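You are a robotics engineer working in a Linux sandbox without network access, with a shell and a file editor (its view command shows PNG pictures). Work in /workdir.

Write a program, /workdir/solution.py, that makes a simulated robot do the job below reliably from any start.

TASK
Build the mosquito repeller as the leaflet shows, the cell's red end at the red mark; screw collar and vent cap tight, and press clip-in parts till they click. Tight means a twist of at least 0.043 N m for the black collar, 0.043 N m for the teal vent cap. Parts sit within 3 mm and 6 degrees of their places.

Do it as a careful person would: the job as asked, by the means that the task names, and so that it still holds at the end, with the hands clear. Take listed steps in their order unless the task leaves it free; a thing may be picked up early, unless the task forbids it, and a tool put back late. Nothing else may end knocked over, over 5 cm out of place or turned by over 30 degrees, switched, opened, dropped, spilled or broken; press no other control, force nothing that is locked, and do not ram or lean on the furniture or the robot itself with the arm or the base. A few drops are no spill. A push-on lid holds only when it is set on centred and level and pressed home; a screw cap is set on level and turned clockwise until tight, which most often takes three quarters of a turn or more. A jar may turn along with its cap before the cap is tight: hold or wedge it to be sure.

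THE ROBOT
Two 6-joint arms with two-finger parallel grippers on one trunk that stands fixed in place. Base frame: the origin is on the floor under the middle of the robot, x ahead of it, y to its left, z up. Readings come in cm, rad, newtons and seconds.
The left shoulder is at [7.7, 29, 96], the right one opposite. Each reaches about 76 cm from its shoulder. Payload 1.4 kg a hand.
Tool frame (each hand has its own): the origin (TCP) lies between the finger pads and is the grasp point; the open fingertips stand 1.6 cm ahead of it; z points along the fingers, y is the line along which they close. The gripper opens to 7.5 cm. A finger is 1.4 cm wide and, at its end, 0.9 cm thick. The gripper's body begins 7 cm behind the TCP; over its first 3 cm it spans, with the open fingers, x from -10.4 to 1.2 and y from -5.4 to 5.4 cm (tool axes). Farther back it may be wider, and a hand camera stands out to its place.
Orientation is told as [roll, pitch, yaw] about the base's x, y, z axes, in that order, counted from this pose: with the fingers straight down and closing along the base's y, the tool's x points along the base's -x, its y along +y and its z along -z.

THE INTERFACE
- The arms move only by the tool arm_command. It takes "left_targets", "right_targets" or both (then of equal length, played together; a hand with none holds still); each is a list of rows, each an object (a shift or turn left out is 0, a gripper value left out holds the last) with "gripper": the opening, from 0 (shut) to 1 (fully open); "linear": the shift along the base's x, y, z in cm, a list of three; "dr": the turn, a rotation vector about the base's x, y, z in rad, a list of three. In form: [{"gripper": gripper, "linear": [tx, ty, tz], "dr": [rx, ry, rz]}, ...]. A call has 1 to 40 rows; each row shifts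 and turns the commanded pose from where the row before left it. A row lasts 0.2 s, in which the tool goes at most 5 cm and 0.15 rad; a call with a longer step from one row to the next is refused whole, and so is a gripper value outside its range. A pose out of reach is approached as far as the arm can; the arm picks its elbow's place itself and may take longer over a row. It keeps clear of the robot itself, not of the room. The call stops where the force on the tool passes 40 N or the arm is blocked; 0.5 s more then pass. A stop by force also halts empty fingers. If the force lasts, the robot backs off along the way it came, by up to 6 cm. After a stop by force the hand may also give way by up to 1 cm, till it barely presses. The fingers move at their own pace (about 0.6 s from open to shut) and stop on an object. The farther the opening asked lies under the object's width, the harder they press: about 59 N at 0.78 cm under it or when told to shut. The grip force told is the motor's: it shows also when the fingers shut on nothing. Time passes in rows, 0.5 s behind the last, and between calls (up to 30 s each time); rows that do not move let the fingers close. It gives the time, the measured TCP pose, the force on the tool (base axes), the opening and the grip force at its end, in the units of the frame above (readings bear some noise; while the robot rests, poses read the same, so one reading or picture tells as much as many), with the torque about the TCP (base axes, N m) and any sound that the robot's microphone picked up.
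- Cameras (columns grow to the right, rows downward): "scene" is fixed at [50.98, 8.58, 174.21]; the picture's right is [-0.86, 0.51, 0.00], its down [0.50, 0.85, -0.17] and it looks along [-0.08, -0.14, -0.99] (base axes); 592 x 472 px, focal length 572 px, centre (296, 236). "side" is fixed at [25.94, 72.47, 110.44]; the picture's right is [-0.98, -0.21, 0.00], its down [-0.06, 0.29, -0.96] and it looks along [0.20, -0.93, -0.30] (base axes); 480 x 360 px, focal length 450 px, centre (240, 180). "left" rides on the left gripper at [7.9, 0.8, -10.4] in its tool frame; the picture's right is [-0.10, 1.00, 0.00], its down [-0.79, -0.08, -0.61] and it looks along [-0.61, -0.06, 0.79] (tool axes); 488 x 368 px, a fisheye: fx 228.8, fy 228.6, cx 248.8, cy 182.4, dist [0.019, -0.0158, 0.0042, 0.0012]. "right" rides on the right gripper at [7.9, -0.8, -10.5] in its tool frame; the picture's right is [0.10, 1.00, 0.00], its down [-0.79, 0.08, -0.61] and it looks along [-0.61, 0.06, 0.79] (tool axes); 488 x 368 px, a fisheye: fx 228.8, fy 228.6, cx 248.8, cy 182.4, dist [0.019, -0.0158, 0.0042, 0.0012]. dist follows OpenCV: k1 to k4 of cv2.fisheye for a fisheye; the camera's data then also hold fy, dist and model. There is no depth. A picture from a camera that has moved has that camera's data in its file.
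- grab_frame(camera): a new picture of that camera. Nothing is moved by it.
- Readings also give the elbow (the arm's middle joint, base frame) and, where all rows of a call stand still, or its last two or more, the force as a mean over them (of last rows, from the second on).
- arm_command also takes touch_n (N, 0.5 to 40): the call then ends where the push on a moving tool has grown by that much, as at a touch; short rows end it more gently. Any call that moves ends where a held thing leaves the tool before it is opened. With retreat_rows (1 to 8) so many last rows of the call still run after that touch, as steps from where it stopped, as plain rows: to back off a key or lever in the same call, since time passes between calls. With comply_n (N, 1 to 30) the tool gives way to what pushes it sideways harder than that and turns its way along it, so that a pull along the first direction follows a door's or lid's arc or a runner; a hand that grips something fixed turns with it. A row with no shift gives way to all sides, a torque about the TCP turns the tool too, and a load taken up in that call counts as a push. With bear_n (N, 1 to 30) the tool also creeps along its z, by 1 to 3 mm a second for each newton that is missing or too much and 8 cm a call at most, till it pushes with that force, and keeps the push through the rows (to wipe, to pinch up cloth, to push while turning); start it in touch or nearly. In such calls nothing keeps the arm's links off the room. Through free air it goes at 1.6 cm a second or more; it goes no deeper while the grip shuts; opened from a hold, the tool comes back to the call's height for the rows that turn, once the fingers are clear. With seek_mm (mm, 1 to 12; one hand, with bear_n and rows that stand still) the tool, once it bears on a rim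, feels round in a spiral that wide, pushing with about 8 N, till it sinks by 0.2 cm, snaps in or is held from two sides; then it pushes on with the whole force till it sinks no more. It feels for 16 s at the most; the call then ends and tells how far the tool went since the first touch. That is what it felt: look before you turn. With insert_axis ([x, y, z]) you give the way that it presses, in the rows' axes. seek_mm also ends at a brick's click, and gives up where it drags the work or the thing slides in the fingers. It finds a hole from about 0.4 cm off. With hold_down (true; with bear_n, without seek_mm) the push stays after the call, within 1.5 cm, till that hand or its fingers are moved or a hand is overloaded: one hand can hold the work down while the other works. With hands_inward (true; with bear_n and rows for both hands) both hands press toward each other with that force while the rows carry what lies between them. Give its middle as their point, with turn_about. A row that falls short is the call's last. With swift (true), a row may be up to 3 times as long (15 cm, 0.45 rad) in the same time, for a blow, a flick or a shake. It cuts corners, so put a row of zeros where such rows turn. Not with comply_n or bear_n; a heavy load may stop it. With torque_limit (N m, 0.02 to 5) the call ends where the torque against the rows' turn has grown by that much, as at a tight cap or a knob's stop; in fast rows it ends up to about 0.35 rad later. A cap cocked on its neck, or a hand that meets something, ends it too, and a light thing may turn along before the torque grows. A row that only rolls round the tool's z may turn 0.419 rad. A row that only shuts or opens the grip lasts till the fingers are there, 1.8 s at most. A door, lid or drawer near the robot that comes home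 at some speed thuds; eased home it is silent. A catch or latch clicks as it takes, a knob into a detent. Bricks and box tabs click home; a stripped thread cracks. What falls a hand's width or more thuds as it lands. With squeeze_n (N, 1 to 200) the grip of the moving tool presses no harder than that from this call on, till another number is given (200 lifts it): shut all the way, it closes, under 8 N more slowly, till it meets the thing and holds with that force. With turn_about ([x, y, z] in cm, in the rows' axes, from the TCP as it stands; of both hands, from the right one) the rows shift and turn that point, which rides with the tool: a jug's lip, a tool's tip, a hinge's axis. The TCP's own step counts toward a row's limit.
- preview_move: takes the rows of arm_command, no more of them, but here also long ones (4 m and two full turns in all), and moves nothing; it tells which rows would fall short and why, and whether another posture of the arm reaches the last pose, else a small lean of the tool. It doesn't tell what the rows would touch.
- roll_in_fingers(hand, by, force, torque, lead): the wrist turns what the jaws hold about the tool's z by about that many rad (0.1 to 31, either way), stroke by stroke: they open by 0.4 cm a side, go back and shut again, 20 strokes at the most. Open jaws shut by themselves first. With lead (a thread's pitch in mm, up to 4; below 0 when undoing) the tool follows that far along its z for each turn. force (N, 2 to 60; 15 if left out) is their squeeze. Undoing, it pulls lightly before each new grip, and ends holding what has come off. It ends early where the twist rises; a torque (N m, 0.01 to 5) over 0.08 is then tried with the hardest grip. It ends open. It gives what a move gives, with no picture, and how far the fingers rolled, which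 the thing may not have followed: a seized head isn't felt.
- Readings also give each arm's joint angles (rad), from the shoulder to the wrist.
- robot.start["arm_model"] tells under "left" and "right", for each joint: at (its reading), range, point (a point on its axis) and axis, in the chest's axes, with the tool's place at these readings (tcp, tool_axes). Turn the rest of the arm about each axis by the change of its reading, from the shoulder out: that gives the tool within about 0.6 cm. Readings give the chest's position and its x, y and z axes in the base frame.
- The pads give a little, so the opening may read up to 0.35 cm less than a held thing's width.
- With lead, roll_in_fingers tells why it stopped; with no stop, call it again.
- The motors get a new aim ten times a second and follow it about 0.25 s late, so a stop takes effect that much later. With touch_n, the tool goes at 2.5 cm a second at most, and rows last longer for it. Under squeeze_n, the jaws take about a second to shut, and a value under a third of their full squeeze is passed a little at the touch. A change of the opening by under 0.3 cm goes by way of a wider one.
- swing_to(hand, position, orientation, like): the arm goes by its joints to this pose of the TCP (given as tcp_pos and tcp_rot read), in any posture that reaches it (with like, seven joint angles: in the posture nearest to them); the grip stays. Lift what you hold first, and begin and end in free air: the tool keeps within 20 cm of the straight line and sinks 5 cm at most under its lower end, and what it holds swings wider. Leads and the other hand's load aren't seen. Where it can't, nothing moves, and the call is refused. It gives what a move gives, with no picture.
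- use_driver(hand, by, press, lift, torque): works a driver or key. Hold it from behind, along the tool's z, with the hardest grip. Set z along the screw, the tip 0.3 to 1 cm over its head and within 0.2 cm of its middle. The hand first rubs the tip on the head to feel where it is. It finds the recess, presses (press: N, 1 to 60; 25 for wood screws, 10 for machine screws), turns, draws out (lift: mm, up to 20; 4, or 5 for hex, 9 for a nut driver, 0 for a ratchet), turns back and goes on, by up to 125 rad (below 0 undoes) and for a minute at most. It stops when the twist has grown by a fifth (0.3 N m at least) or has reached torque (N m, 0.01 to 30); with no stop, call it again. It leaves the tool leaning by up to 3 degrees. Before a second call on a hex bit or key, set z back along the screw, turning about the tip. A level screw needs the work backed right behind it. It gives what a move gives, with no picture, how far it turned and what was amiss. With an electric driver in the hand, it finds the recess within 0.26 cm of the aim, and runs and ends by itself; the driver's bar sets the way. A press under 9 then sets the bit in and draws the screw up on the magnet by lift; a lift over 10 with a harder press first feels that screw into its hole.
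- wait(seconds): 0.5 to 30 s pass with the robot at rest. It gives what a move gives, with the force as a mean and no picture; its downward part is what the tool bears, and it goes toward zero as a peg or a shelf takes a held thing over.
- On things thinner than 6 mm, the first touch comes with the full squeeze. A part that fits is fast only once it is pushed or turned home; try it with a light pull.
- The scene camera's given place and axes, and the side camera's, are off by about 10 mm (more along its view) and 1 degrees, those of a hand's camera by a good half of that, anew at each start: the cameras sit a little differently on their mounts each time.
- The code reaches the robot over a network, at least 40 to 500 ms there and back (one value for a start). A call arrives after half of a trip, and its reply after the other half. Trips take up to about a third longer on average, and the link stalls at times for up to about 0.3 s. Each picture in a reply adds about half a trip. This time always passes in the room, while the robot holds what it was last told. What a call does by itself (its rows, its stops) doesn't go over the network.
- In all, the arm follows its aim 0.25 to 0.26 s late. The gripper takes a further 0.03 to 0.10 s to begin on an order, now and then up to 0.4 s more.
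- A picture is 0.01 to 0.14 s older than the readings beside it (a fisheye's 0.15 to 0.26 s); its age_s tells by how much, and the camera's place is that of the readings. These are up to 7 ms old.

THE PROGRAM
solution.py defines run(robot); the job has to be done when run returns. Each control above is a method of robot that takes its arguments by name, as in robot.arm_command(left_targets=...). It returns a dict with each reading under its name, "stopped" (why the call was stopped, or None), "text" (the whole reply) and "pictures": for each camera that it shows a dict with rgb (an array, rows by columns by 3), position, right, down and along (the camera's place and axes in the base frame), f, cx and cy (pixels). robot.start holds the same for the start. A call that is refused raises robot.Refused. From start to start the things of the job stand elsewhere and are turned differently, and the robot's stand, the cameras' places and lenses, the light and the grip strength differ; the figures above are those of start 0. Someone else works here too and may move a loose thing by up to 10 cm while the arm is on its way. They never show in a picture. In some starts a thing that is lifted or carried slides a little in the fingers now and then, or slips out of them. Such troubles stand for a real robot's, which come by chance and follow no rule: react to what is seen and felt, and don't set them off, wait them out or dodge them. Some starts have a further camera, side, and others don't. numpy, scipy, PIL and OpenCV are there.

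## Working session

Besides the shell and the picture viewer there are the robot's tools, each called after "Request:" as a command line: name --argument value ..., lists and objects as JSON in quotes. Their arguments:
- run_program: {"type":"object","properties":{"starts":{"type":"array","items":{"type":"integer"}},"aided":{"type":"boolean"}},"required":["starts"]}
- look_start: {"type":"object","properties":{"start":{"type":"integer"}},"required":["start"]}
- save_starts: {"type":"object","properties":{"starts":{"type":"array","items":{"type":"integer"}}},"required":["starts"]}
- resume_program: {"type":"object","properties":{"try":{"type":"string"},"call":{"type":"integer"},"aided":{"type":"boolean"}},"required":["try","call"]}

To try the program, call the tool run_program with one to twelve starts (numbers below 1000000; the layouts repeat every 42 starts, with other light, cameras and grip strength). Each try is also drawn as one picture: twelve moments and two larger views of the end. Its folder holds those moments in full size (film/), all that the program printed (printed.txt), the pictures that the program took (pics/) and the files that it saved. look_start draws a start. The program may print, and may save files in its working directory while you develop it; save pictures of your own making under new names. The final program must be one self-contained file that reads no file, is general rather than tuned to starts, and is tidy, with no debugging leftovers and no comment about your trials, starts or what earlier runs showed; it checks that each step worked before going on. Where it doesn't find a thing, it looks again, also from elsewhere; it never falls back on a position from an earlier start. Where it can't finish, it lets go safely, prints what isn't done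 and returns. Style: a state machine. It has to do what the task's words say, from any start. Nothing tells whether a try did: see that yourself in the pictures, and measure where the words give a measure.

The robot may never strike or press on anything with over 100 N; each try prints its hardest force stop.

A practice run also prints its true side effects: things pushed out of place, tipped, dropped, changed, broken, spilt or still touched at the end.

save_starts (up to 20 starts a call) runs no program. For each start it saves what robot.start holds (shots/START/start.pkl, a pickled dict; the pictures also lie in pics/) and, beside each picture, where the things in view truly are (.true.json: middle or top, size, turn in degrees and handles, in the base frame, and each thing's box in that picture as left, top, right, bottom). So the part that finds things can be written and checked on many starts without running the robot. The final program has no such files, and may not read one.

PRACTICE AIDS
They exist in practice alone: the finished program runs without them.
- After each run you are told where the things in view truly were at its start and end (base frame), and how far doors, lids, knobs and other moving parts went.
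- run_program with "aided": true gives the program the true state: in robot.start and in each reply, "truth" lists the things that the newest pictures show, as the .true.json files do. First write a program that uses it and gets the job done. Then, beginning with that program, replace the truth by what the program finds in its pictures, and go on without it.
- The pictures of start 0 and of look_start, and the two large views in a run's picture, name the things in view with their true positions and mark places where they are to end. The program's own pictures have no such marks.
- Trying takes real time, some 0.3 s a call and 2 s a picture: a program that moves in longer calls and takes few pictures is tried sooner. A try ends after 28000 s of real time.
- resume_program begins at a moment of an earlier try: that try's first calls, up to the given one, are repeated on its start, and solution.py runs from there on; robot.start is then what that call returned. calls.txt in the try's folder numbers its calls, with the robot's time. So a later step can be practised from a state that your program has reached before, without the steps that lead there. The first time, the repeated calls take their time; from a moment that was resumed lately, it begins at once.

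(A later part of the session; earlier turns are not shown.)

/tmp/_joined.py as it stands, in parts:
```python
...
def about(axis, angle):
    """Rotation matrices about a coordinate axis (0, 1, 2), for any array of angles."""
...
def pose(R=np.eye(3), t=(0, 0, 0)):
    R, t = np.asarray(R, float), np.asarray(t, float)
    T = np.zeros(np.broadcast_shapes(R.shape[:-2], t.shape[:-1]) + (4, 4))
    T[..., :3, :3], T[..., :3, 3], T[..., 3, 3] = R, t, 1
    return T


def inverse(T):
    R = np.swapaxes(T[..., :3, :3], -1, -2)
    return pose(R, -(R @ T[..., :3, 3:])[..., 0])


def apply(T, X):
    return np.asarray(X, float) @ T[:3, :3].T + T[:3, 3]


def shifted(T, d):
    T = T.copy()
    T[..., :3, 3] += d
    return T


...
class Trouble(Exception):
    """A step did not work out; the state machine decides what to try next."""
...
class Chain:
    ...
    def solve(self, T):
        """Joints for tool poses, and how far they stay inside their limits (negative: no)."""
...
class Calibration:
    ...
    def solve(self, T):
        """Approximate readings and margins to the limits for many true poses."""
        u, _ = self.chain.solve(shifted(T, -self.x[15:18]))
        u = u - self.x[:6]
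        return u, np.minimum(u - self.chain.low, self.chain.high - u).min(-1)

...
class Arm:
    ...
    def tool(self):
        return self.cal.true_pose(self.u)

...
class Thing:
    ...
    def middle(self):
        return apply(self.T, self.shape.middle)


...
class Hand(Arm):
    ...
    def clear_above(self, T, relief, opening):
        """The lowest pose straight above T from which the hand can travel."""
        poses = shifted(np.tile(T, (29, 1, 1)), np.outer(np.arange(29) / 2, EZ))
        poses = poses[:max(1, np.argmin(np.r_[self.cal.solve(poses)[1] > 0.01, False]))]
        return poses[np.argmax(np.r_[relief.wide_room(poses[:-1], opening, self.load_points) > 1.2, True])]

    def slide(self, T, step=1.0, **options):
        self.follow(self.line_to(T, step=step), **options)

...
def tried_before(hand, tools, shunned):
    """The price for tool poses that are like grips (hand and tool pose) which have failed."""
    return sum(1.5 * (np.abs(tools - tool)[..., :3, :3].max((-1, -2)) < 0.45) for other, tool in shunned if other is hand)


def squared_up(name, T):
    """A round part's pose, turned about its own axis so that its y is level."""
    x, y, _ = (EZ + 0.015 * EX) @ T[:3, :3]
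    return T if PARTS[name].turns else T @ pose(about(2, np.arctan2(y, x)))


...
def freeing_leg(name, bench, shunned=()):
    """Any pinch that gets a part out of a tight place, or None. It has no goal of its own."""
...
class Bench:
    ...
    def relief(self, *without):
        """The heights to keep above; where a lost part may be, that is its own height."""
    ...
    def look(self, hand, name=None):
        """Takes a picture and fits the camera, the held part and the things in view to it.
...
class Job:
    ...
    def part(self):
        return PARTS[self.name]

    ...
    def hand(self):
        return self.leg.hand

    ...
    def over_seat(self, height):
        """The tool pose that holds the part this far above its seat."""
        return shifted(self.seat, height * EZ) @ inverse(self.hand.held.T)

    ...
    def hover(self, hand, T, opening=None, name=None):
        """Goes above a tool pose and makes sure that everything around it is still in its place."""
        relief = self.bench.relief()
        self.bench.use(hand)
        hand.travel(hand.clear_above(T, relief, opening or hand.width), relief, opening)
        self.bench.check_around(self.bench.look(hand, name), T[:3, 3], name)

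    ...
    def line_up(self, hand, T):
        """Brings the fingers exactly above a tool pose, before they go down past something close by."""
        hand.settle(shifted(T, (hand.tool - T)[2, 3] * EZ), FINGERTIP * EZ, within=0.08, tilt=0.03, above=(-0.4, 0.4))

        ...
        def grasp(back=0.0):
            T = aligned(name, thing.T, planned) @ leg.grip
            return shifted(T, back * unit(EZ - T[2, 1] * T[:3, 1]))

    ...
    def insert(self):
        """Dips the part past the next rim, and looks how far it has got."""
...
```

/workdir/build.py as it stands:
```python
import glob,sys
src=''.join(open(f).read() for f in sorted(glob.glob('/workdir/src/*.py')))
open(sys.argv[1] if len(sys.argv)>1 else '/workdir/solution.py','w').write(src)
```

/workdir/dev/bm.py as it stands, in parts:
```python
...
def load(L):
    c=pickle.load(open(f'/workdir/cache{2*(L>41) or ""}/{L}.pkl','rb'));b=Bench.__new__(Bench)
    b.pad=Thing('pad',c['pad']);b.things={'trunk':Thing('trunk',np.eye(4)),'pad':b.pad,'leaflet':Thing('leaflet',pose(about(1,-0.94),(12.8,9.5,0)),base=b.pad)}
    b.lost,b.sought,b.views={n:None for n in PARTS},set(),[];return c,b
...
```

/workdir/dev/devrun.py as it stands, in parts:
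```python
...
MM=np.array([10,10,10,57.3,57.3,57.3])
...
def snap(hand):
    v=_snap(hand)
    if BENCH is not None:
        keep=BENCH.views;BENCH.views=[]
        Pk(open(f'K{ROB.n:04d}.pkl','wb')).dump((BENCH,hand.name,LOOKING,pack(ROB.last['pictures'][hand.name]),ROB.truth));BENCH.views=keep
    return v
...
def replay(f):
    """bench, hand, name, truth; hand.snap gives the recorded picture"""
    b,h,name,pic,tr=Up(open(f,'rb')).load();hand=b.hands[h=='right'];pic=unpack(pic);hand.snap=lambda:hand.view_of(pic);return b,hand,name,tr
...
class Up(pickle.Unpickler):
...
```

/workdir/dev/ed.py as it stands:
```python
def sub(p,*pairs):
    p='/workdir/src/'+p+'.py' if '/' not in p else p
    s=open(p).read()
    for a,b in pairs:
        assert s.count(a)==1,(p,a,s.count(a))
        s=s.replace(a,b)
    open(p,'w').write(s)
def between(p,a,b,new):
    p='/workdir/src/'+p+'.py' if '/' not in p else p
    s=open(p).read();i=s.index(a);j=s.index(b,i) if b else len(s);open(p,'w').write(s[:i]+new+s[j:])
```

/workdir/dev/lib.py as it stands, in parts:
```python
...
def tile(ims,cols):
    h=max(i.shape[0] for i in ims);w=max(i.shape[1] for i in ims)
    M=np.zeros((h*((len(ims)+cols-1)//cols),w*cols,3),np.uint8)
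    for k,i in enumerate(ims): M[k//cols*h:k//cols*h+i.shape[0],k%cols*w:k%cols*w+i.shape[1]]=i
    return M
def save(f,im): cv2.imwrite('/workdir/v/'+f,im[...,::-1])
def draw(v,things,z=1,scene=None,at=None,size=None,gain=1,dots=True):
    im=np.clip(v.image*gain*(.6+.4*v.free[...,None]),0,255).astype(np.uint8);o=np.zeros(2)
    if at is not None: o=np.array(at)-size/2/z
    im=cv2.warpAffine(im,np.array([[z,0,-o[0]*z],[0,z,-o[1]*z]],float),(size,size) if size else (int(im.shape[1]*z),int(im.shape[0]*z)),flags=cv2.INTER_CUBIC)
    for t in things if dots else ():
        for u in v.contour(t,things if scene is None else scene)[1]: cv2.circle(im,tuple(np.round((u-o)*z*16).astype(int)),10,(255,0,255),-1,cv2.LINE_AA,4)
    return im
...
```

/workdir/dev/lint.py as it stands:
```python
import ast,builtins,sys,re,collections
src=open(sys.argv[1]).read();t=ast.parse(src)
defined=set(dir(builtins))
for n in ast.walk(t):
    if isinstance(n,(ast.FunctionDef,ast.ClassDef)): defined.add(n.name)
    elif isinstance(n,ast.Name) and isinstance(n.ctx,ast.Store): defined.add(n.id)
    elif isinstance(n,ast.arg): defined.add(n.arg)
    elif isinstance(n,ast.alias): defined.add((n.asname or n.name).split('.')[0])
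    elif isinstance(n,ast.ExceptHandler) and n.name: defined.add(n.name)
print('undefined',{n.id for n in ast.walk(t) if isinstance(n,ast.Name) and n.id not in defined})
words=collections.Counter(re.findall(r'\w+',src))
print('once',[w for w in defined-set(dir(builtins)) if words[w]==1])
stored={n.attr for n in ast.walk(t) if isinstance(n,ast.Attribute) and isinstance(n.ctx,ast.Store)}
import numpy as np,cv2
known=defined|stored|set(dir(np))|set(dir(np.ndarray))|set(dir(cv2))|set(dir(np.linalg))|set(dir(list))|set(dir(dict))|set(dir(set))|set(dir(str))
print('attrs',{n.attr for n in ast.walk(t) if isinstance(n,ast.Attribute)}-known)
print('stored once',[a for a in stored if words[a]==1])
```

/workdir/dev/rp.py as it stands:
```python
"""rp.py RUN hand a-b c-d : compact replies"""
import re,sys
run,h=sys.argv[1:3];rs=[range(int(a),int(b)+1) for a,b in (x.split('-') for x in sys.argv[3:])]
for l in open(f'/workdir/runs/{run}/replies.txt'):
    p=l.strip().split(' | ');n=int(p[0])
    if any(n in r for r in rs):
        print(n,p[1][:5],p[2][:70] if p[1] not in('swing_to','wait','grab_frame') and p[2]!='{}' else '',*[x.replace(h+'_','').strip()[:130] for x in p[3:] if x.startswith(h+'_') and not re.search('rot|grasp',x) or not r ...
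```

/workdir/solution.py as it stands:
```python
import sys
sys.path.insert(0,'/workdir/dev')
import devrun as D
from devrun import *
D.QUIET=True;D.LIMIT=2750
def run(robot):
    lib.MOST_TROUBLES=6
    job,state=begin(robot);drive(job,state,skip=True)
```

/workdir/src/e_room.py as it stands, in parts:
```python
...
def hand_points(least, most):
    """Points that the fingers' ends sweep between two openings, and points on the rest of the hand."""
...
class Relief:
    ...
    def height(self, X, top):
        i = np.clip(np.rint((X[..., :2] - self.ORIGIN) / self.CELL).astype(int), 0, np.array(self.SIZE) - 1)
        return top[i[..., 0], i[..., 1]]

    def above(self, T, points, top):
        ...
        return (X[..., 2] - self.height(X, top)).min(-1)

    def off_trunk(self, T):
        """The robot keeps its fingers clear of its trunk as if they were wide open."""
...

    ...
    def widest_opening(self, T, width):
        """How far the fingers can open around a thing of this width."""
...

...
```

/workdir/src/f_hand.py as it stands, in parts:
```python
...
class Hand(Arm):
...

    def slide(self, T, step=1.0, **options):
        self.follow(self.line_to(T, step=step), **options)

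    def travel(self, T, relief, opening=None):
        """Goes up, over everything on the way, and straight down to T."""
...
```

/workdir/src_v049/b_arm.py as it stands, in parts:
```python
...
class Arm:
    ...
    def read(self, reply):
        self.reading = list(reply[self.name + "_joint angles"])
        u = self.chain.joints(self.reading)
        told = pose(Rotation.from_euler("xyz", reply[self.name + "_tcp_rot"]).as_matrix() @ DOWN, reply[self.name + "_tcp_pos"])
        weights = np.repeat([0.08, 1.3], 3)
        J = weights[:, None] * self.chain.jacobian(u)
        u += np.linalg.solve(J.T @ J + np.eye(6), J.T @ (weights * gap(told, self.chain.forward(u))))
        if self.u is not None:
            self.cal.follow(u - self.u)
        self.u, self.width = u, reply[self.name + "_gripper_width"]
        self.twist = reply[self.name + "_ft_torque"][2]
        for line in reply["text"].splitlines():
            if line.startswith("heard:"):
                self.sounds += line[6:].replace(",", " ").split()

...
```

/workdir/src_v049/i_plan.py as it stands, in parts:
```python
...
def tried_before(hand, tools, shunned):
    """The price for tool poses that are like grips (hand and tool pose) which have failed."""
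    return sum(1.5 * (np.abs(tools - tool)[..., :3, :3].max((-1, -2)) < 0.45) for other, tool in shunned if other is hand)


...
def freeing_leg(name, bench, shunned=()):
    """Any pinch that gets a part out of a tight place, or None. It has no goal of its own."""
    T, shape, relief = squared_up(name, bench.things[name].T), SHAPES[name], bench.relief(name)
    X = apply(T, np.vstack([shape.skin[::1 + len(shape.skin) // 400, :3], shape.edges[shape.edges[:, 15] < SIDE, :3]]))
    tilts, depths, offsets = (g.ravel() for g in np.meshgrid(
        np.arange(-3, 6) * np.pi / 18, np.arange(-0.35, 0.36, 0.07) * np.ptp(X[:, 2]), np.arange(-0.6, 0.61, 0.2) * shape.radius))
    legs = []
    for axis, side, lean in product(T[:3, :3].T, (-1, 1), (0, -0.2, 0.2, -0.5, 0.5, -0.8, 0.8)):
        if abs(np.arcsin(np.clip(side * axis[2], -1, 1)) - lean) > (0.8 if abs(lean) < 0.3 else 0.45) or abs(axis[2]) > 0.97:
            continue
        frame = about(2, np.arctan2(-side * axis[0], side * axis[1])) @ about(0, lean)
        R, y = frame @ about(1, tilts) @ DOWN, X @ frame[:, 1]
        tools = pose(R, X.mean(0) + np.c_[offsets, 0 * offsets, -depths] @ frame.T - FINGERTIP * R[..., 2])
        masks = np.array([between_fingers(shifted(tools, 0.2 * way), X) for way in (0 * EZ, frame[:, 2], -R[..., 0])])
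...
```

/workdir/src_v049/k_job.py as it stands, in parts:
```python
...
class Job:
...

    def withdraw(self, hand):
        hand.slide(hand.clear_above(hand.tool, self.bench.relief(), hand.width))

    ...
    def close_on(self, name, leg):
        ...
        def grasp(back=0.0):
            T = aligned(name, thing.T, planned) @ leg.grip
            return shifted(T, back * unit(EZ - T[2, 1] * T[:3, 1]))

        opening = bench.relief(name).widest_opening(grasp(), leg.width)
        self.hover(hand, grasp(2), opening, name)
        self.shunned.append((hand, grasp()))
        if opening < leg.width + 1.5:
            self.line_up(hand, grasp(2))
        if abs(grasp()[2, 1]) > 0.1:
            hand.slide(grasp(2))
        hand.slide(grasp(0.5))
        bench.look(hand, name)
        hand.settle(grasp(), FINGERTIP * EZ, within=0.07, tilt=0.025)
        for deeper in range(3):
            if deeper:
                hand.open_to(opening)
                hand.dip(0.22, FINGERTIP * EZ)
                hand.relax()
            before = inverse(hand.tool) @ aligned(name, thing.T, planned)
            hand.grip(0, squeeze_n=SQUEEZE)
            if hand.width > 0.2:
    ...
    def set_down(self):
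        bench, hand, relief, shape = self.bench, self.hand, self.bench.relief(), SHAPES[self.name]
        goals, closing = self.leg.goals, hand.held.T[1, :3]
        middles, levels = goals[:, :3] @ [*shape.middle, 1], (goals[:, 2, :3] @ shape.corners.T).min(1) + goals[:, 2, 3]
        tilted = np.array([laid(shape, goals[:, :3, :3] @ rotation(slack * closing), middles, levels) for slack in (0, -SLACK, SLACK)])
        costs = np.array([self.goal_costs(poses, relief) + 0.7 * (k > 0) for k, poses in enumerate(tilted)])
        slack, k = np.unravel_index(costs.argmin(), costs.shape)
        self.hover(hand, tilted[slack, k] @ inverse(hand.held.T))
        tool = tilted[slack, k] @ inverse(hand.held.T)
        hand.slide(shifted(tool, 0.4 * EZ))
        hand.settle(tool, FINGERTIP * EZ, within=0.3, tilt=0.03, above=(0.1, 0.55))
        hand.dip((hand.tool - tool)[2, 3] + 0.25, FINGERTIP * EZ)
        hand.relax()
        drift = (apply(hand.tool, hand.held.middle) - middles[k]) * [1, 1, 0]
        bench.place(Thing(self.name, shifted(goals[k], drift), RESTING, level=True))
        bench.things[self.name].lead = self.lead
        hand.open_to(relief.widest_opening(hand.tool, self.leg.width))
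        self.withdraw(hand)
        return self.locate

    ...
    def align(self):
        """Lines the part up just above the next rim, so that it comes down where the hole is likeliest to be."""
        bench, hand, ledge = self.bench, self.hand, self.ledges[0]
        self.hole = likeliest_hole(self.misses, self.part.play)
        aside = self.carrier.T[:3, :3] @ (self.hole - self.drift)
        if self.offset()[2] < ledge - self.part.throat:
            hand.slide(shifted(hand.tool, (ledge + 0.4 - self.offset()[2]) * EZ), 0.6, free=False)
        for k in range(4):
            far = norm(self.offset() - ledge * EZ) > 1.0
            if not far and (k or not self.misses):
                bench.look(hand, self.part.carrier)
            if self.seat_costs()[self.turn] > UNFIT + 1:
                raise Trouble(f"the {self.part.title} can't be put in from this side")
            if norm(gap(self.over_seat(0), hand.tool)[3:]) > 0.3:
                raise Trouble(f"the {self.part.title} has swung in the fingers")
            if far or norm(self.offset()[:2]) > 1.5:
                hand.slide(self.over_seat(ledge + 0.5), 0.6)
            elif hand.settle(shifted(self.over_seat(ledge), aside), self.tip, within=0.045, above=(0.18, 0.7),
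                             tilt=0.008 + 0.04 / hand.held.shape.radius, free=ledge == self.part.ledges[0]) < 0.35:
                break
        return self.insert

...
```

```bash
cd /workdir/dev && cat > _t.py <<'E'
import sys;sys.path.insert(0,'/workdir/dev')
from devrun import *
job,state,n,truth=Up(open('/workdir/runs/049_start955/ck0224.pkl','rb')).load()
b=job.bench;t=b.things['lens'];h=b.hands[1];b.things['trunk'].T=pose(t=h.cal.x[15:18]*[1,1,0])
r=b.relief('lens')
for tl in (20,25,30,35):
  for dx in (0,.3):
    R=about(1,np.radians(tl))@DOWN;T=pose(R,np.r_[t.middle[:2]+[dx,0],75.7]-FINGERTIP*R[:,2])
    f,body=hand_points(1.2,1.7);X=apply(T,body);d=X[:,2]-r.height(X,r.coarse)
    print(tl,dx,np.round([r.above(T,f,r.exact),d.min()-.3,r.above(T,LINE_OF_SIGHT,r.exact),r.off_trunk(T)],2),body[d.argmin()])
E
OMP_NUM_THREADS=1 python3 _t.py; cd ..; ls runs/049_start958/L09[4-9]* runs/049_start958/L10[0-4]*; python3 dev/rp.py 049_start958 right 940-960 | grep -v grab | cut -c1-140;  python3 -c "
import cv2,glob
f=[x for x in sorted(glob.glob('runs/049_start958/L*wick.png')) if 940<int(x.split('/L')[1][:4])<1050][:12]
print(f);im=[cv2.imread(x) for x in f];im+=[im[0]*0]*(-len(im)%3);cv2.imwrite('v/a.png',cv2.vconcat([cv2.hconcat(im[k:k+3]) for k in range(0,len(im),3)]))"
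```

```text
20 0 [ 0.49  1.16 -2.44  0.43] [-10.    -3.11  -5.2 ]
20 0.3 [ 0.49  1.16 -2.44  0.73] [-10.    -3.11  -5.2 ]
25 0 [0.45 0.13 0.22 0.45] [-10.    -3.11  -5.2 ]
25 0.3 [0.41 0.13 9.17 0.75] [-10.    -3.11  -5.2 ]
30 0 [ 0.18 -0.92  9.21  0.47] [-10.    -3.11  -5.2 ]
30 0.3 [ 0.08 -0.42  9.21  0.77] [-7.78 -2.91 -4.5 ]
35 0 [-0.19 -1.98  9.19  0.5 ] [-10.    -3.11  -5.2 ]
35 0.3 [-0.26 -1.28  9.19  0.8 ] [-7.78 -2.91 -4.5 ]
runs/049_start958/L0942_wick.png
runs/049_start958/L0945_wick.png
runs/049_start958/L0971_wick.png
runs/049_start958/L0974_wick.png
runs/049_start958/L0984_held.png
runs/049_start958/L0999_wick.png
runs/049_start958/L1002_wick.png
runs/049_start958/L1029_wick.png
runs/049_start958/L1032_wick.png
940 arm_c  tcp_pos: [32.51, -16.56, 79.87] ft_force: [-2.0, 1.3, 0.2] ft_torque: [-0.01, -0.09, 0.03] gripper_width: 2.36
941 wait  tcp_pos: [32.51, -16.56, 79.87] ft_force: [-2.0, 0.9, -0.2] mean force: [-2.17, 0.99, 0.77] ft_torque: [-0.01, -0.05, 0.04] grippe
943 arm_c  tcp_pos: [31.94, -16.57, 78.57] ft_force: [-0.8, 0.1, 3.2] ft_torque: [-0.1, -0.13, -0.05] gripper_width: 2.36
944 wait  tcp_pos: [31.94, -16.57, 78.57] ft_force: [-1.7, 0.1, 2.8] mean force: [-1.09, -0.16, 3.0] ft_torque: [-0.1, -0.11, 0.01] gripper_
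946 arm_c  tcp_pos: [31.93, -16.46, 78.54] ft_force: [-2.5, -0.9, 5.8] ft_torque: [-0.17, -0.09, -0.04] gripper_width: 2.35
947 arm_c  tcp_pos: [31.93, -16.5, 78.54] ft_force: [-1.8, -0.8, 5.1] ft_torque: [-0.14, -0.08, -0.05] gripper_width: 2.35
948 arm_c  tcp_pos: [31.93, -16.44, 78.55] ft_force: [0.7, -3.1, 3.6] ft_torque: [-0.05, -0.16, -0.1] gripper_width: 2.35
949 arm_c  tcp_pos: [31.95, -16.51, 78.51] ft_force: [0.9, -1.5, 5.2] ft_torque: [-0.23, -0.07, 0.03] gripper_width: 2.35
950 arm_c  tcp_pos: [31.95, -16.42, 78.55] ft_force: [0.1, -3.5, 4.2] ft_torque: [-0.08, -0.23, -0.1] gripper_width: 2.35
951 arm_c {'squeeze_n': 40} tcp_pos: [32.13, -16.38, 78.56] ft_force: [0.9, -4.2, 3.6] mean force: [0.31, -2.58, 4.27] ft_torque: [-0.14, -0
952 arm_c  tcp_pos: [31.77, -16.5, 78.57] ft_force: [0.4, -3.9, 5.0] mean force: [0.54, -3.38, 3.99] ft_torque: [-0.07, -0.06, -0.09] grippe
953 arm_c  tcp_pos: [31.65, -16.53, 78.59] ft_force: [-3.4, 0.3, 5.2] ft_torque: [-0.1, -0.16, 0.01] gripper_width: 2.3
954 arm_c  tcp_pos: [31.7, -16.56, 78.66] ft_force: [0.4, -0.4, 0.7] ft_torque: [-0.1, -0.02, -0.1] gripper_width: 2.3
955 arm_c {'squeeze_n': 40} tcp_pos: [31.71, -16.56, 78.67] ft_force: [-0.8, 0.9, 0.4] mean force: [0.25, -0.06, 0.16] ft_torque: [-0.02, -0
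956 arm_c  tcp_pos: [31.71, -16.57, 78.67] ft_force: [1.0, 0.1, -0.6] mean force: [0.14, 0.08, -0.06] ft_torque: [-0.02, 0.05, -0.08] grippe
957 arm_c  tcp_pos: [31.73, -16.6, 78.6] ft_force: [-1.5, 0.7, 4.1] ft_torque: [-0.09, 0.04, -0.02] gripper_width: 2.28
958 arm_c  tcp_pos: [31.74, -16.66, 78.66] ft_force: [1.3, 0.1, -0.3] ft_torque: [-0.1, -0.02, 0.01] gripper_width: 2.28
959 arm_c {'squeeze_n': 40} tcp_pos: [31.75, -16.65, 78.67] ft_force: [1.3, 0.4, -1.1] mean force: [-0.02, 0.37, 0.11] ft_torque: [0.01, 0.0
960 arm_c  tcp_pos: [31.75, -16.65, 78.67] ft_force: [1.2, 0.8, -0.3] mean force: [1.2, -0.02, -0.43] ft_torque: [0.03, 0.07, 0.02] gripper_
['runs/049_start958/L0942_wick.png', 'runs/049_start958/L0945_wick.png', 'runs/049_start958/L0971_wick.png', 'runs/049_start958/L0974_wick.png', 'runs/049_start958/L0999_wick.png', 'runs/049_start958/L1002_wick.png', 'runs/049_start958/L1029_wick.png', 'runs/049_start958/L1032_wick.png']
```

View /workdir/v/a.png

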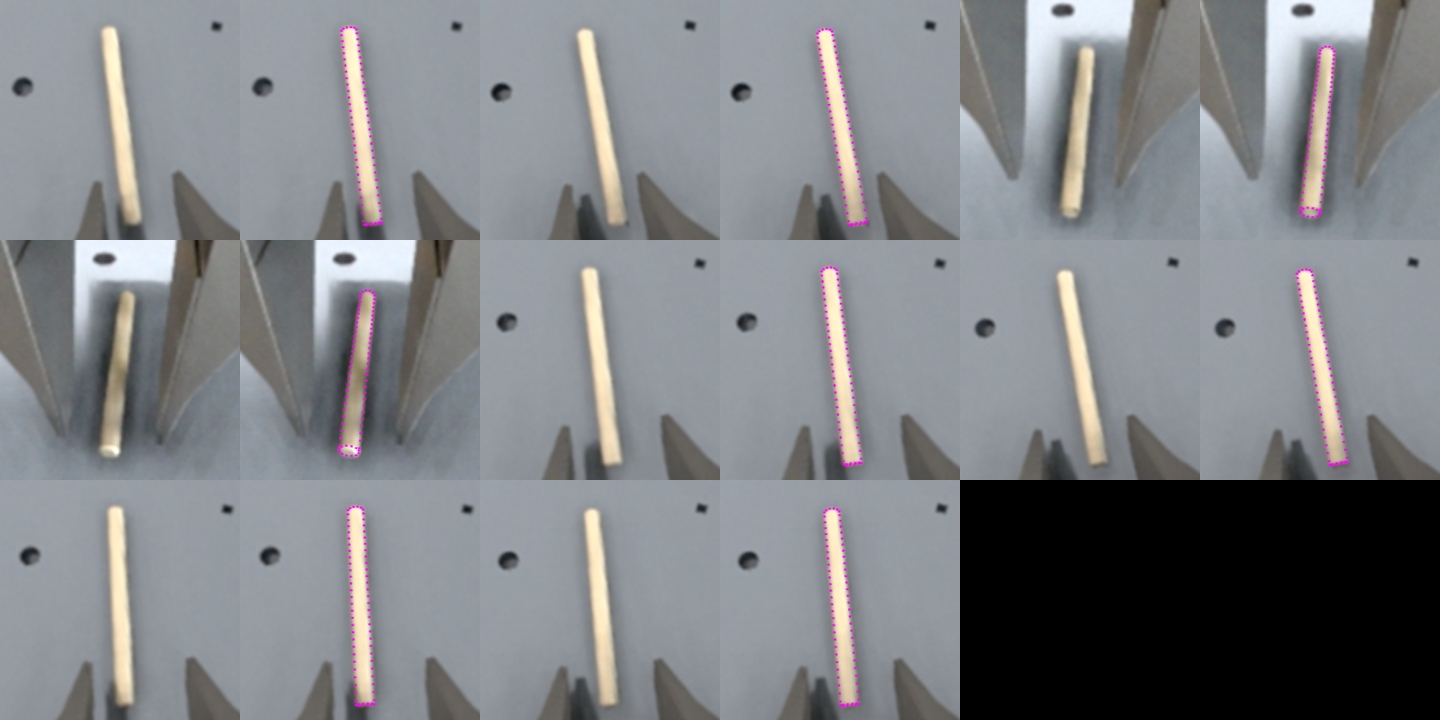

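```bash
cd /workdir && grep "squeeze_n': 40" runs/049_start958/replies.txt | awk -F'|' '{n=$1+0; if(n>905&&n<1170){o=$1; for(i=1;i<=NF;i++) if($i~/gripper_width|grasp_force|tcp_rot/) o=o $i; print o}}' | sed 's/_gripper_width//g; s/_grasp_force/F/g' | cut -c1-220; cd dev; cat > _t.py <<'E'
import sys;sys.path.insert(0,'/workdir/dev')
from devrun import *
ims=[]
for n in (945,1002,1032,1092):
    f=f'/workdir/runs/049_start958/K{n:04d}.pkl'
    if not os.path.exists(f): continue
    b,h,name,tr=replay(f);v=h.snap();w=b.things['wick'];print(n,np.round(h.tool[:3],2).tolist(),np.round(apply(inverse(h.tool),apply(w.T,np.outer([0,8.5],EZ))),2).tolist(),np.round(apply(h.tool,np.array([[0,-1.6,1.6],[0,1.6,1.6]])),2).tolist(),np.round(w.middle,2),h.mount_matches,np.round(gap(h.mount,h.told_mount)*MM,1))
    ims.append(draw(v,[w],1.3))
save('a.png',tile(ims,2))
E
OMP_NUM_THREADS=1 python3 _t.py
```

```text
922  left_tcp_rot: [0.002, -0.011, 0.555]  left: 3.12  leftF: 0.0  right_tcp_rot: [0.007, -0.305, 0.732]  right: 0.56  rightF: 35.8 
951  left_tcp_rot: [0.002, -0.014, 0.555]  left: 3.12  leftF: 0.1  right_tcp_rot: [0.03, 0.714, -1.117]  right: 0.0  rightF: 39.7 
955  left_tcp_rot: [0.002, -0.014, 0.555]  left: 3.12  leftF: 0.0  right_tcp_rot: [-0.002, 0.717, -1.136]  right: 0.01  rightF: 34.5 
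959  left_tcp_rot: [0.002, -0.014, 0.555]  left: 3.12  leftF: 0.0  right_tcp_rot: [0.0, 0.717, -1.138]  right: 0.03  rightF: 33.2 
980  left_tcp_rot: [0.002, -0.01, 0.555]  left: 3.12  leftF: 0.0  right_tcp_rot: [-0.035, -0.026, 2.014]  right: 0.55  rightF: 35.8 
1009  left_tcp_rot: [0.002, -0.007, 0.553]  left: 3.12  leftF: 0.0  right_tcp_rot: [0.024, 0.707, -1.119]  right: 0.0  rightF: 27.0 
1013  left_tcp_rot: [0.002, -0.007, 0.553]  left: 3.12  leftF: 0.0  right_tcp_rot: [-0.007, 0.71, -1.136]  right: 0.0  rightF: 35.9 
1017  left_tcp_rot: [0.002, -0.007, 0.553]  left: 3.12  leftF: 0.0  right_tcp_rot: [-0.011, 0.712, -1.14]  right: 0.0  rightF: 32.6 
1039  left_tcp_rot: [0.004, -0.014, 0.553]  left: 3.12  leftF: 0.1  right_tcp_rot: [0.03, 0.705, -1.113]  right: 0.0  rightF: 39.3 
1043  left_tcp_rot: [0.004, -0.016, 0.553]  left: 3.12  leftF: 0.0  right_tcp_rot: [0.045, 0.708, -1.112]  right: 0.0  rightF: 32.2 
1047  left_tcp_rot: [0.004, -0.016, 0.553]  left: 3.12  leftF: 0.1  right_tcp_rot: [0.044, 0.71, -1.114]  right: 0.0  rightF: 34.3 
1069  left_tcp_rot: [0.005, -0.016, 0.551]  left: 3.12  leftF: 0.0  right_tcp_rot: [-0.024, -0.014, 2.018]  right: 0.56  rightF: 35.8 
1100  left_tcp_rot: [0.005, -0.016, 0.553]  left: 3.12  leftF: 0.1  right_tcp_rot: [0.028, 0.715, -1.124]  right: 0.0  rightF: 22.4 
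1104  left_tcp_rot: [0.005, -0.016, 0.553]  left: 3.12  leftF: 0.0  right_tcp_rot: [-0.009, 0.718, -1.143]  right: 0.03  rightF: 18.8 
1108  left_tcp_rot: [0.005, -0.016, 0.553]  left: 3.12  leftF: 0.1  right_tcp_rot: [-0.007, 0.717, -1.143]  right: 0.0  rightF: 0.0 
1130  left_tcp_rot: [0.006, -0.021, 0.555]  left: 3.12  leftF: 0.0  right_tcp_rot: [-0.023, -0.017, 2.014]  right: 0.55  rightF: 35.9 
1159  left_tcp_rot: [-0.19, -0.669, -0.965]  left: 0.55  leftF: 35.9  right_tcp_rot: [-0.004, 0.002, -0.55]  right: 3.08  rightF: 0.0 
945 [[-0.28, 0.92, -0.27, 32.33], [0.7, 0.39, 0.6, -15.79], [0.65, -0.02, -0.76, 78.89]] [[4.96, 0.39, 7.11], [-1.49, 0.35, 1.57]] [[30.42, -15.46, 77.71], [33.37, -14.22, 77.64]] [ 31.02 -11.85  76.73] [np.float64(95.30478634055157), np.float64(104.22954670020215), np.float64(97.45157701582107)] [-4.9 -0.3  3.5  0.  -0.3 -0.3]
1002 [[-0.28, 0.92, -0.27, 32.26], [0.71, 0.39, 0.59, -16.1], [0.65, -0.02, -0.76, 78.86]] [[5.07, 0.4, 7.11], [-1.4, 0.37, 1.6]] [[30.36, -15.78, 77.68], [33.31, -14.53, 77.61]] [ 30.93 -12.08  76.73] [np.float64(95.30478634055157), np.float64(104.22954670020215), np.float64(97.45157701582107)] [-4.9 -0.3  3.5  0.  -0.3 -0.3]
1032 [[-0.28, 0.92, -0.27, 32.74], [0.71, 0.39, 0.59, -15.97], [0.65, -0.02, -0.76, 78.89]] [[5.09, -0.09, 7.18], [-1.39, -0.09, 1.67]] [[30.84, -15.64, 77.7], [33.78, -14.4, 77.64]] [ 30.95 -12.08  76.72] [np.float64(95.30478634055157), np.float64(104.22954670020215), np.float64(97.45157701582107)] [-4.9 -0.3  3.5  0.  -0.3 -0.3]
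1092 [[-0.28, 0.92, -0.26, 32.47], [0.71, 0.38, 0.59, -16.03], [0.65, -0.02, -0.76, 78.89]] [[5.09, 0.25, 7.11], [-1.4, 0.26, 1.63]] [[30.57, -15.71, 77.7], [33.52, -14.48, 77.63]] [ 31.03 -12.05  76.73] [np.float64(95.30478634055157), np.float64(104.22954670020215), np.float64(97.45157701582107)] [-4.9 -0.3  3.5  0.  -0.3 -0.3]
```

View /workdir/v/a.png

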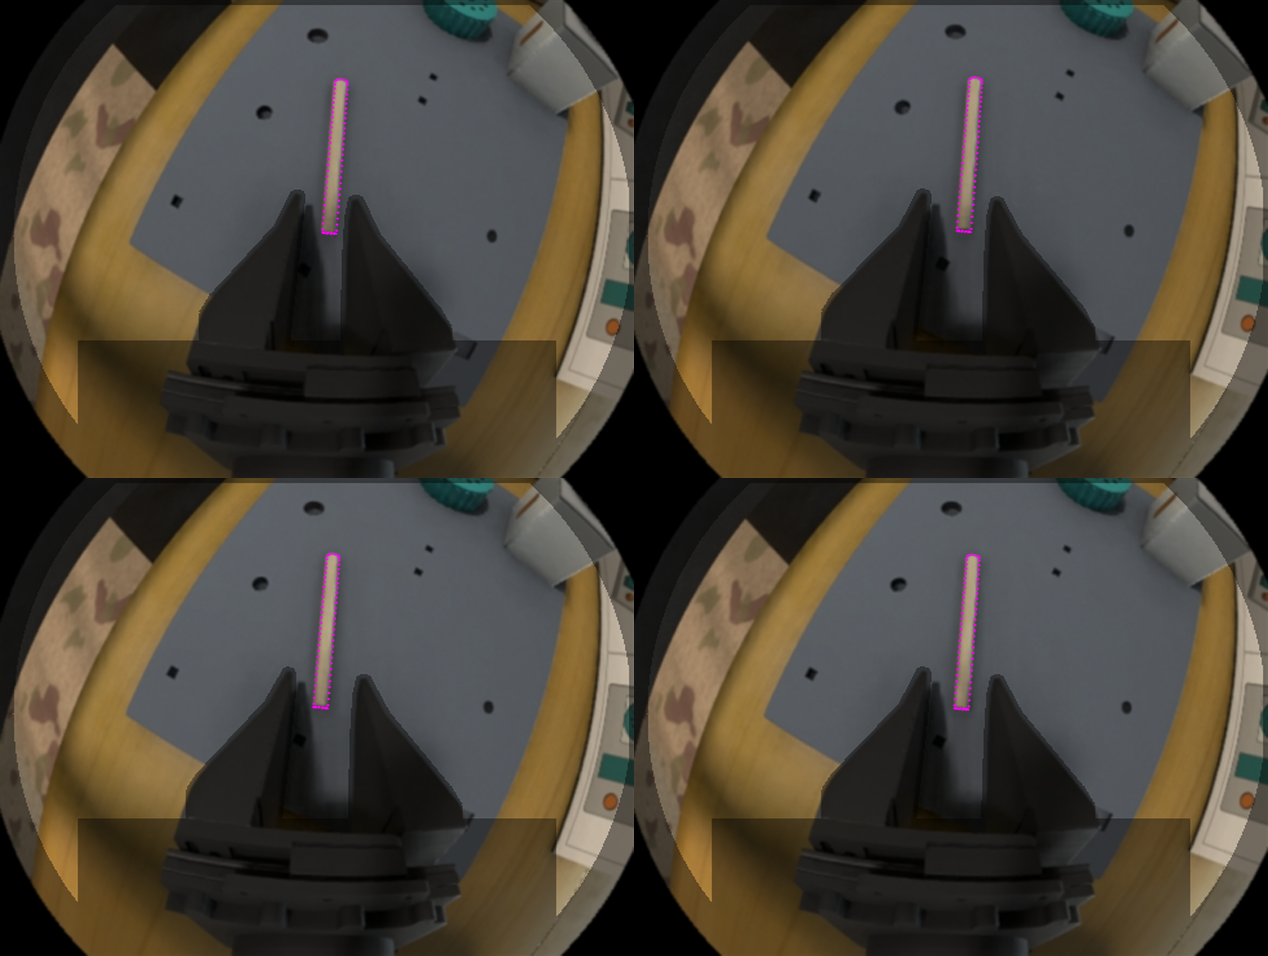

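```bash
cd /workdir/dev && cat > _e.py <<'E'
from ed import *
sub('i_plan',("return sum(1.5 * (np.abs(tools - tool)[..., :3, :3].max((-1, -2)) < 0.45) for other, tool in shunned if other is hand)",
"return 1.5 * sum(np.abs(tools - tool)[..., :3, :3].max((-1, -2)) < 0.45 for other, tool in shunned if other is hand) ** 2"),
("np.arange(-3, 6) * np.pi / 18, np.arange(-0.35","np.arange(-6, 11) * np.pi / 36, np.arange(-0.35"))
E
python3 _e.py; cat > _t.py <<'E'
import sys;sys.path.insert(0,'/workdir/dev')
from devrun import *
job,state,n,truth=Up(open('/workdir/runs/049_start955/ck0224.pkl','rb')).load()
b=job.bench;t=b.things['lens'];h=b.hands[1]
for tx in (0,.46,.9,1.2):
    b.things['trunk'].T=pose(t=(tx,0,0));t0=time.time()
    l=freeing_leg('lens',b);print(tx,l and (l.hand.name,np.round((squared_up('lens',t.T)@l.grip)[:3,1:].T,2).tolist(),round(l.width,2),round(l.cost,1)),time.time()-t0)
    if l:
        r=b.relief();T=squared_up('lens',t.T)@l.grip;print('  hover',np.round(h.clear_above(shifted(T,2*EZ),r,2)[:3,3],1),b.relief('lens').widest_opening(T,l.width))
print(tried_before(h,np.array([np.eye(4),pose(about(2,1))]),[(h,np.eye(4))]*2),tried_before(h,np.eye(4)[None],[]))
E
OMP_NUM_THREADS=1 python3 _t.py
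```

```text
0 ('left', [[-0.01, 1.0, -0.0], [-0.34, -0.01, -0.94], [19.3, -14.36, 77.53]], np.float64(0.68), np.float64(2.2)) 1.8030831813812256
  hover [ 19.3 -14.4  89. ] 1.1762176755145077
0.46 ('right', [[-0.01, 1.0, -0.0], [-0.42, -0.01, -0.91], [19.43, -14.35, 77.48]], np.float64(0.68), np.float64(2.4)) 1.8206677436828613
  hover [ 19.4 -14.4  93.5] 1.1762176755145077
0.9 ('right', [[-0.01, 1.0, -0.0], [-0.42, -0.01, -0.91], [19.63, -14.35, 77.37]], np.float64(0.68), np.float64(2.5)) 1.8445684909820557
  hover [ 19.6 -14.4  93.4] 1.1762176755145077
1.2 ('right', [[-0.01, 1.0, -0.0], [-0.42, -0.01, -0.91], [19.83, -14.35, 77.26]], np.float64(0.68), np.float64(2.9)) 1.6942100524902344
  hover [ 19.8 -14.3  93.3] 1.1761480613621007
[6. 0.] 0.0
```

```bash
cd /workdir/dev && cat > _e.py <<'E'
from ed import *
sub('k_job',("""            self.line_up(hand, grasp(2))
        if abs(""","""            self.line_up(hand, grasp(2))
            if (hand.tool - grasp())[2, 3] > 11:
                hand.slide(grasp(3))
                bench.look(hand, name)
                self.line_up(hand, grasp(2))
        if abs("""))
E
python3 _e.py; cd ..; python3 -c "
import cv2,glob
f=sorted(glob.glob('runs/049_start958/film/*.png'));print([x.split('/')[-1] for x in f])
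im=[cv2.resize(cv2.imread(x),(440,350)) for x in f[2:11]];cv2.imwrite('v/a.png',cv2.vconcat([cv2.hconcat(im[k:k+3]) for k in range(0,9,3)]))"; grep -n "^ *\(407\|426\|443\|483\|506\|532\|567\|599\|701\|825\|910\) " runs/049_start958/calls.txt | cut -c1-40
```

```text
['00_0s.png', '01_58s.png', '02_147s.png', '03_246s.png', '04_399s.png', '05_628s.png', '06_972s.png', '07_1210s.png', '08_1488s.png', '09_1843s.png', '10_2269s.png', '11_2751s.png']
407:407 912.0 s grab_frame
426:426 961.2 s arm_command
443:443 996.8 s grab_frame
483:483 1086.0 s grab_frame
506:506 1153.5 s grab_frame
532:532 1211.5 s grab_frame
567:567 1288.4 s grab_frame
599:599 1359.7 s grab_frame
701:701 1558.2 s grab_frame
825:825 1811.4 s grab_frame
910:910 2013.5 s grab_frame
```

View /workdir/v/a.png

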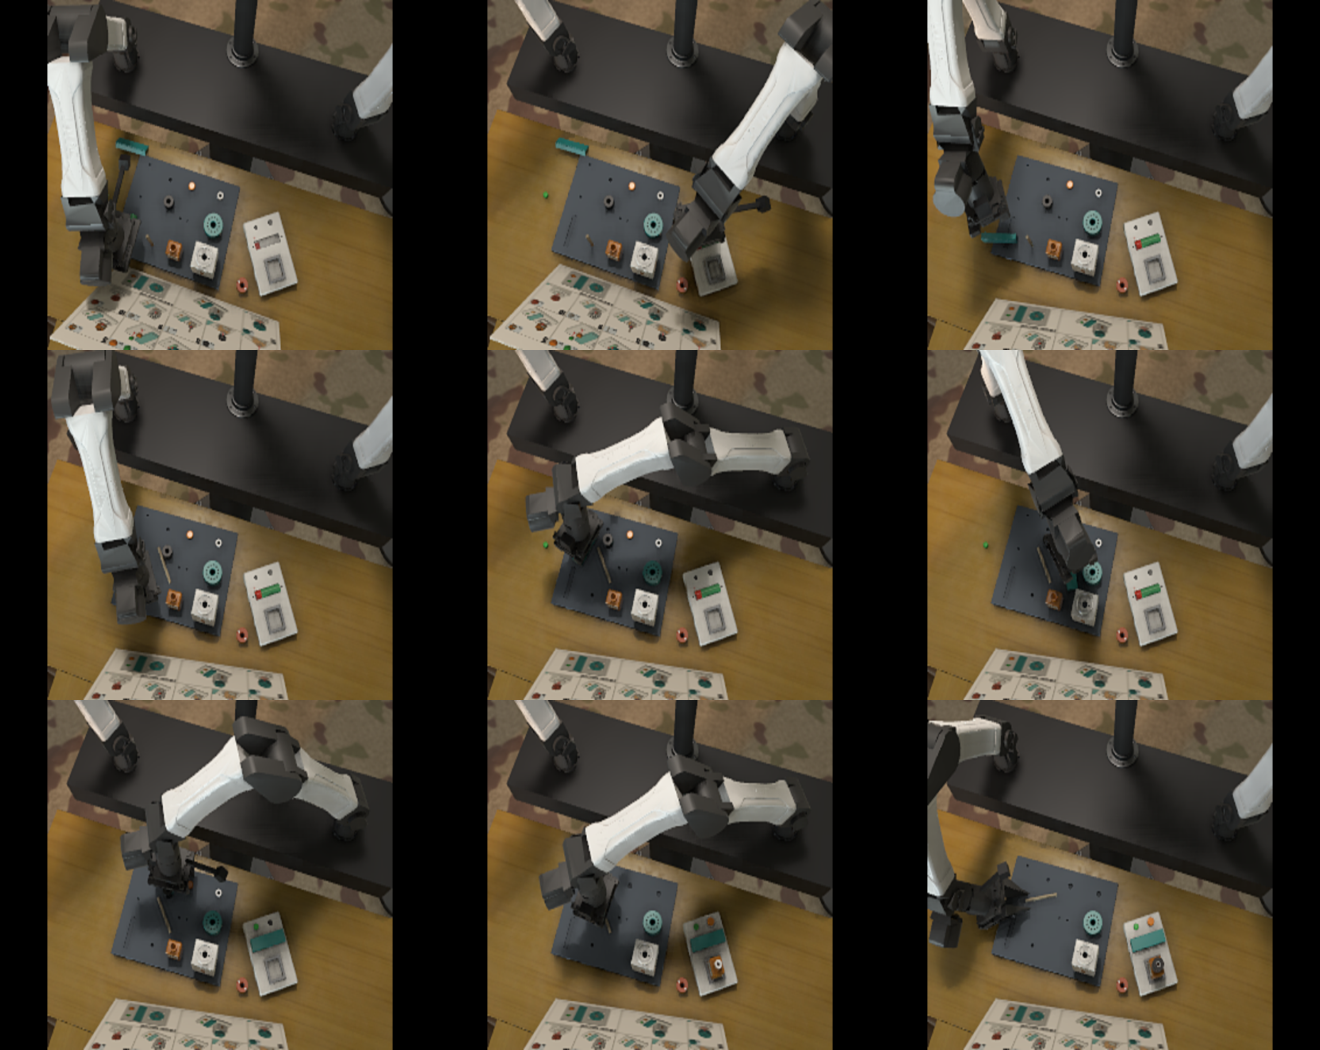

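```bash
cd /workdir && python3 dev/rp.py 049_start958 right 117-146 | grep -v "grab\|wait" | cut -c1-150; sed -n 117,139p runs/049_start958/calls.txt | awk '{print $1,$2}' | tr '\n' ';'
```

```text
118 arm_c  tcp_pos: [22.64, -22.03, 83.45] ft_force: [-0.2, 0.0, 0.7] ft_torque: [-0.02, 0.0, 0.0] gripper_width: 3.38
121 arm_c  tcp_pos: [24.05, -24.3, 79.86] ft_force: [-2.7, -0.5, 0.2] ft_torque: [-0.01, -0.06, -0.04] gripper_width: 3.78
124 arm_c  tcp_pos: [23.56, -24.5, 79.86] ft_force: [1.8, -0.2, -1.4] ft_torque: [0.05, 0.07, 0.02] gripper_width: 3.78
125 arm_c  tcp_pos: [23.04, -24.47, 78.64] ft_force: [1.5, 1.6, -0.2] ft_torque: [-0.01, 0.02, 0.01] gripper_width: 3.78
128 arm_c  tcp_pos: [22.88, -24.37, 78.19] ft_force: [-2.1, -2.5, -0.7] ft_torque: [0.06, 0.0, 0.0] gripper_width: 3.78
129 arm_c {'squeeze_n': 40} tcp_pos: [22.64, -24.43, 78.39] ft_force: [1.2, 0.2, 2.1] mean force: [-1.24, -0.94, 0.7] ft_torque: [0.09, -0.01, 0.05] g
130 arm_c  tcp_pos: [22.81, -24.41, 80.31] ft_force: [0.9, -0.6, -1.5] ft_torque: [0.03, -0.03, -0.02] gripper_width: 1.3
131 arm_c  tcp_pos: [22.9, -24.42, 94.25] ft_force: [0.2, -0.8, -1.1] ft_torque: [0.02, -0.04, 0.04] gripper_width: 1.3
132 arm_c  tcp_pos: [30.7, -17.34, 81.29] ft_force: [-1.5, 0.2, 1.1] ft_torque: [-0.03, -0.05, -0.01] gripper_width: 1.3
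135 arm_c  tcp_pos: [41.01, -17.13, 80.1] ft_force: [-16.5, -3.9, 15.3] ft_torque: [0.52, -2.16, -0.12] gripper_width: 1.29
136 arm_c  tcp_pos: [43.91, -17.4, 78.16] ft_force: [11.4, 0.4, 1.2] ft_torque: [-0.03, -0.13, 0.11] gripper_width: 0.0 stopped in row 4 (right hand):
137 swing  tcp_pos: [43.89, -17.41, 78.14] ft_force: [-1.4, 0.3, -0.5] ft_torque: [0.0, -0.03, 0.0] gripper_width: 0.0
138 arm_c  tcp_pos: [43.89, -17.41, 78.14] ft_force: [-1.4, -0.1, -0.2] mean force: [-1.03, -0.02, -0.02] ft_torque: [-0.01, -0.04, 0.0] gripper_width
139 arm_c  tcp_pos: [43.93, -16.16, 78.99] ft_force: [-5.4, 0.7, 2.9] mean force: [-5.11, 1.24, 3.11] ft_torque: [0.13, -0.83, -0.07] gripper_width: 3
140 arm_c  tcp_pos: [44.4, -16.03, 79.74] ft_force: [-2.2, 1.1, -1.8] ft_torque: [0.06, -0.2, -0.05] gripper_width: 3.82
141 arm_c  tcp_pos: [45.59, -15.77, 81.01] ft_force: [-2.3, 0.8, -2.2] ft_torque: [0.06, -0.28, -0.01] gripper_width: 3.82
142 arm_c  tcp_pos: [33.95, -14.48, 95.32] ft_force: [2.8, 0.3, -0.1] ft_torque: [0.02, 0.01, 0.0] gripper_width: 3.82
145 arm_c  tcp_pos: [39.6, -21.23, 95.34] ft_force: [-2.5, -0.5, -1.8] ft_torque: [0.01, 0.01, -0.01] gripper_width: 3.82
117 264.9;118 270.5;119 271.6;120 271.8;121 279.3;122 280.5;123 280.6;124 282.7;125 284.4;126 285.5;127 285.7;128 288.7;129 290.3;130 292.4;131 296.2;132 300.5;133 301.6;134 301.8;135 306.4;136 307.8;137 308.6;138 310.1;139 311.2;
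```

```bash
cd /workdir/dev && cat > _e.py <<'E'
from ed import *
sub('k_job',("""        self.hover(hand, tilted[slack, k] @ inverse(hand.held.T))
        tool = tilted[slack, k] @ inverse(hand.held.T)
""","""        self.hover(hand, tilted[slack, k] @ inverse(hand.held.T))
        tool = tilted[slack, k] @ inverse(hand.held.T)
        self.check_attitude(tool)
"""),
("""            if norm(gap(self.over_seat(0), hand.tool)[3:]) > 0.3:
                raise Trouble(f"the {self.part.title} has swung in the fingers")
""","""            self.check_attitude(self.over_seat(0))
"""),
("""    def withdraw(self, hand):
""","""    def check_attitude(self, T):
        \"\"\"The hand must not need a big turn to bring the held part down with this tool pose.\"\"\"
        if norm(gap(T, self.hand.tool)[3:]) > 0.3:
            raise Trouble(f"the {self.part.title} has swung in the fingers")

    def withdraw(self, hand):
"""))
sub('f_hand',("""    def slide(self, T, step=1.0, **options):
""","""    def slide(self, T, step=1.0, **options):
        if self.cal.solve(T)[1] < -0.25:
            raise Trouble(f"the {self.name} hand can't reach there")
"""))
E
python3 _e.py; export OMP_NUM_THREADS=1; ls ../runs/049_start950/ck0[0-1]* | sed 's/.*ck//' | tr '\n' ' '; N=5 python3 smoke.py 049_start950 33 plan 2>&1 | tail -12 | cut -c1-150; cd ..; python3 build.py && python3 dev/lint.py solution.py; wc solution.py; head -30 solution.py; grep -n -i "trial\|start [0-9]\|debug\|earlier run\|open(" solution.py | cut -c1-120 | head -30
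```

```text
0000.pkl 0026.pkl 0033.pkl 0046.pkl 0056.pkl 0063.pkl 0078.pkl 0081.pkl 0093.pkl 0108.pkl 0111.pkl 0123.pkl 0138.pkl 0141.pkl 0153.pkl 0166.pkl 0169.pkl 0175.pkl 0179.pkl 0180.pkl 0184.pkl 0188.pkl 0191.pkl 0197.pkl   #47 look r NOLOC [0.0 0.0 0.0 0.0 0.0 0.0]
  #50 look r NOLOC [0.0 0.0 0.0 0.0 0.0 0.0]
  #53 look r NOLOC [0.0 0.0 0.0 0.0 0.0 0.0]
  #56 look r NOLOC [0.0 0.0 0.0 0.0 0.0 0.0]
  #60 look l NOLOC [0.0 0.0 0.0 0.0 0.0 0.0]
  #63 look l NOLOC [0.0 0.0 0.0 0.0 0.0 0.0]
  #66 look l NOLOC [0.0 0.0 0.0 0.0 0.0 0.0]
  #69 look l NOLOC [0.0 0.0 0.0 0.0 0.0 0.0]
  search cell None 
the heater cell is nowhere to be seen
RECOVER #69
LOCATE #71
undefined set()
once []
attrs {'integers', 'swing_to', 'from_matrix', 'as_rotvec', 'from_euler', 'wait', 'permutation', 'grab_frame', 'as_euler', 'default_rng', 'as_matrix', 'Refused', 'arm_command', 'from_rotvec', 'setter'}
stored once []
  2594  17072 137558 solution.py
"""Builds the mosquito repeller.

Lengths are in cm and angles in rad; a pose is a 4 x 4 matrix in the base frame.
The hand cameras locate themselves and the parts by fitting edge models, a planner picks
grips (standing parts up or passing them between the hands where needed), and a state
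machine takes the parts through the leaflet's steps, checking each before the next.
"""
from copy import copy
from dataclasses import dataclass
from itertools import product

import cv2
import numpy as np
from scipy.spatial.transform import Rotation

cv2.setNumThreads(1)

# ---------------------------------------------------------------- geometry

EX, EY, EZ = np.eye(3)
DOWN = np.diag([-1.0, 1.0, -1.0])
TABLE = 75.0
QUARTER = np.pi / 2
YAWS = np.arange(16) * np.pi / 8
norm = np.linalg.norm


def dot(a, b):
    return a[..., 0] * b[..., 0] + a[..., 1] * b[..., 1] + a[..., 2] * b[..., 2]

1053:            trial = view.moved(expected)
1054:            return *sum(adjust([trial], landmarks, [trial], scene, FINE, [start]).values()), trial
1092:            trial = Thing(name, start, pivot @ cov @ pivot.T)
1093:            starts = [nudged(start, best_nudge(own, [trial], scene, start[:3, 3], trial.cov))] if search else []
1094:            adjust([own], [trial], [trial], scene, FINE[search:], starts)
1095:            trial.rating = rating(trial, [own], scene)
1096:            return trial
1102:            slid = max((fit(self.slid_pose(own, swing)) for swing in swings), key=lambda trial: trial.rating)
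1428:    def trial(self, T, cov, odd):
1442:    def rated(self, trials):
1443:        """The trials' things with their ratings, best first."""
1444:        most_edges, most_area = (max(least, *(trial[k][1] for trial in trials)) for k, least in ((1, 0.3 * len(self
1445:        for thing, edges, colour, odd in trials:
1447:        return sorted((trial[0] for trial in trials), key=lambda thing: -thing.rating)
1454:            found = self.rated([self.trial(known.T, RESTING if known.level else LEANING, 0.05 * (not known.level) -
1462:                found = self.rated([self.trial(T, spread(0.05, 0.05, 0.01, 0.005, 0.005, 0.2), -0.15)]) + found
1468:            here = self.rated([self.trial(*guess) for guess in self.guesses(peak)])
```

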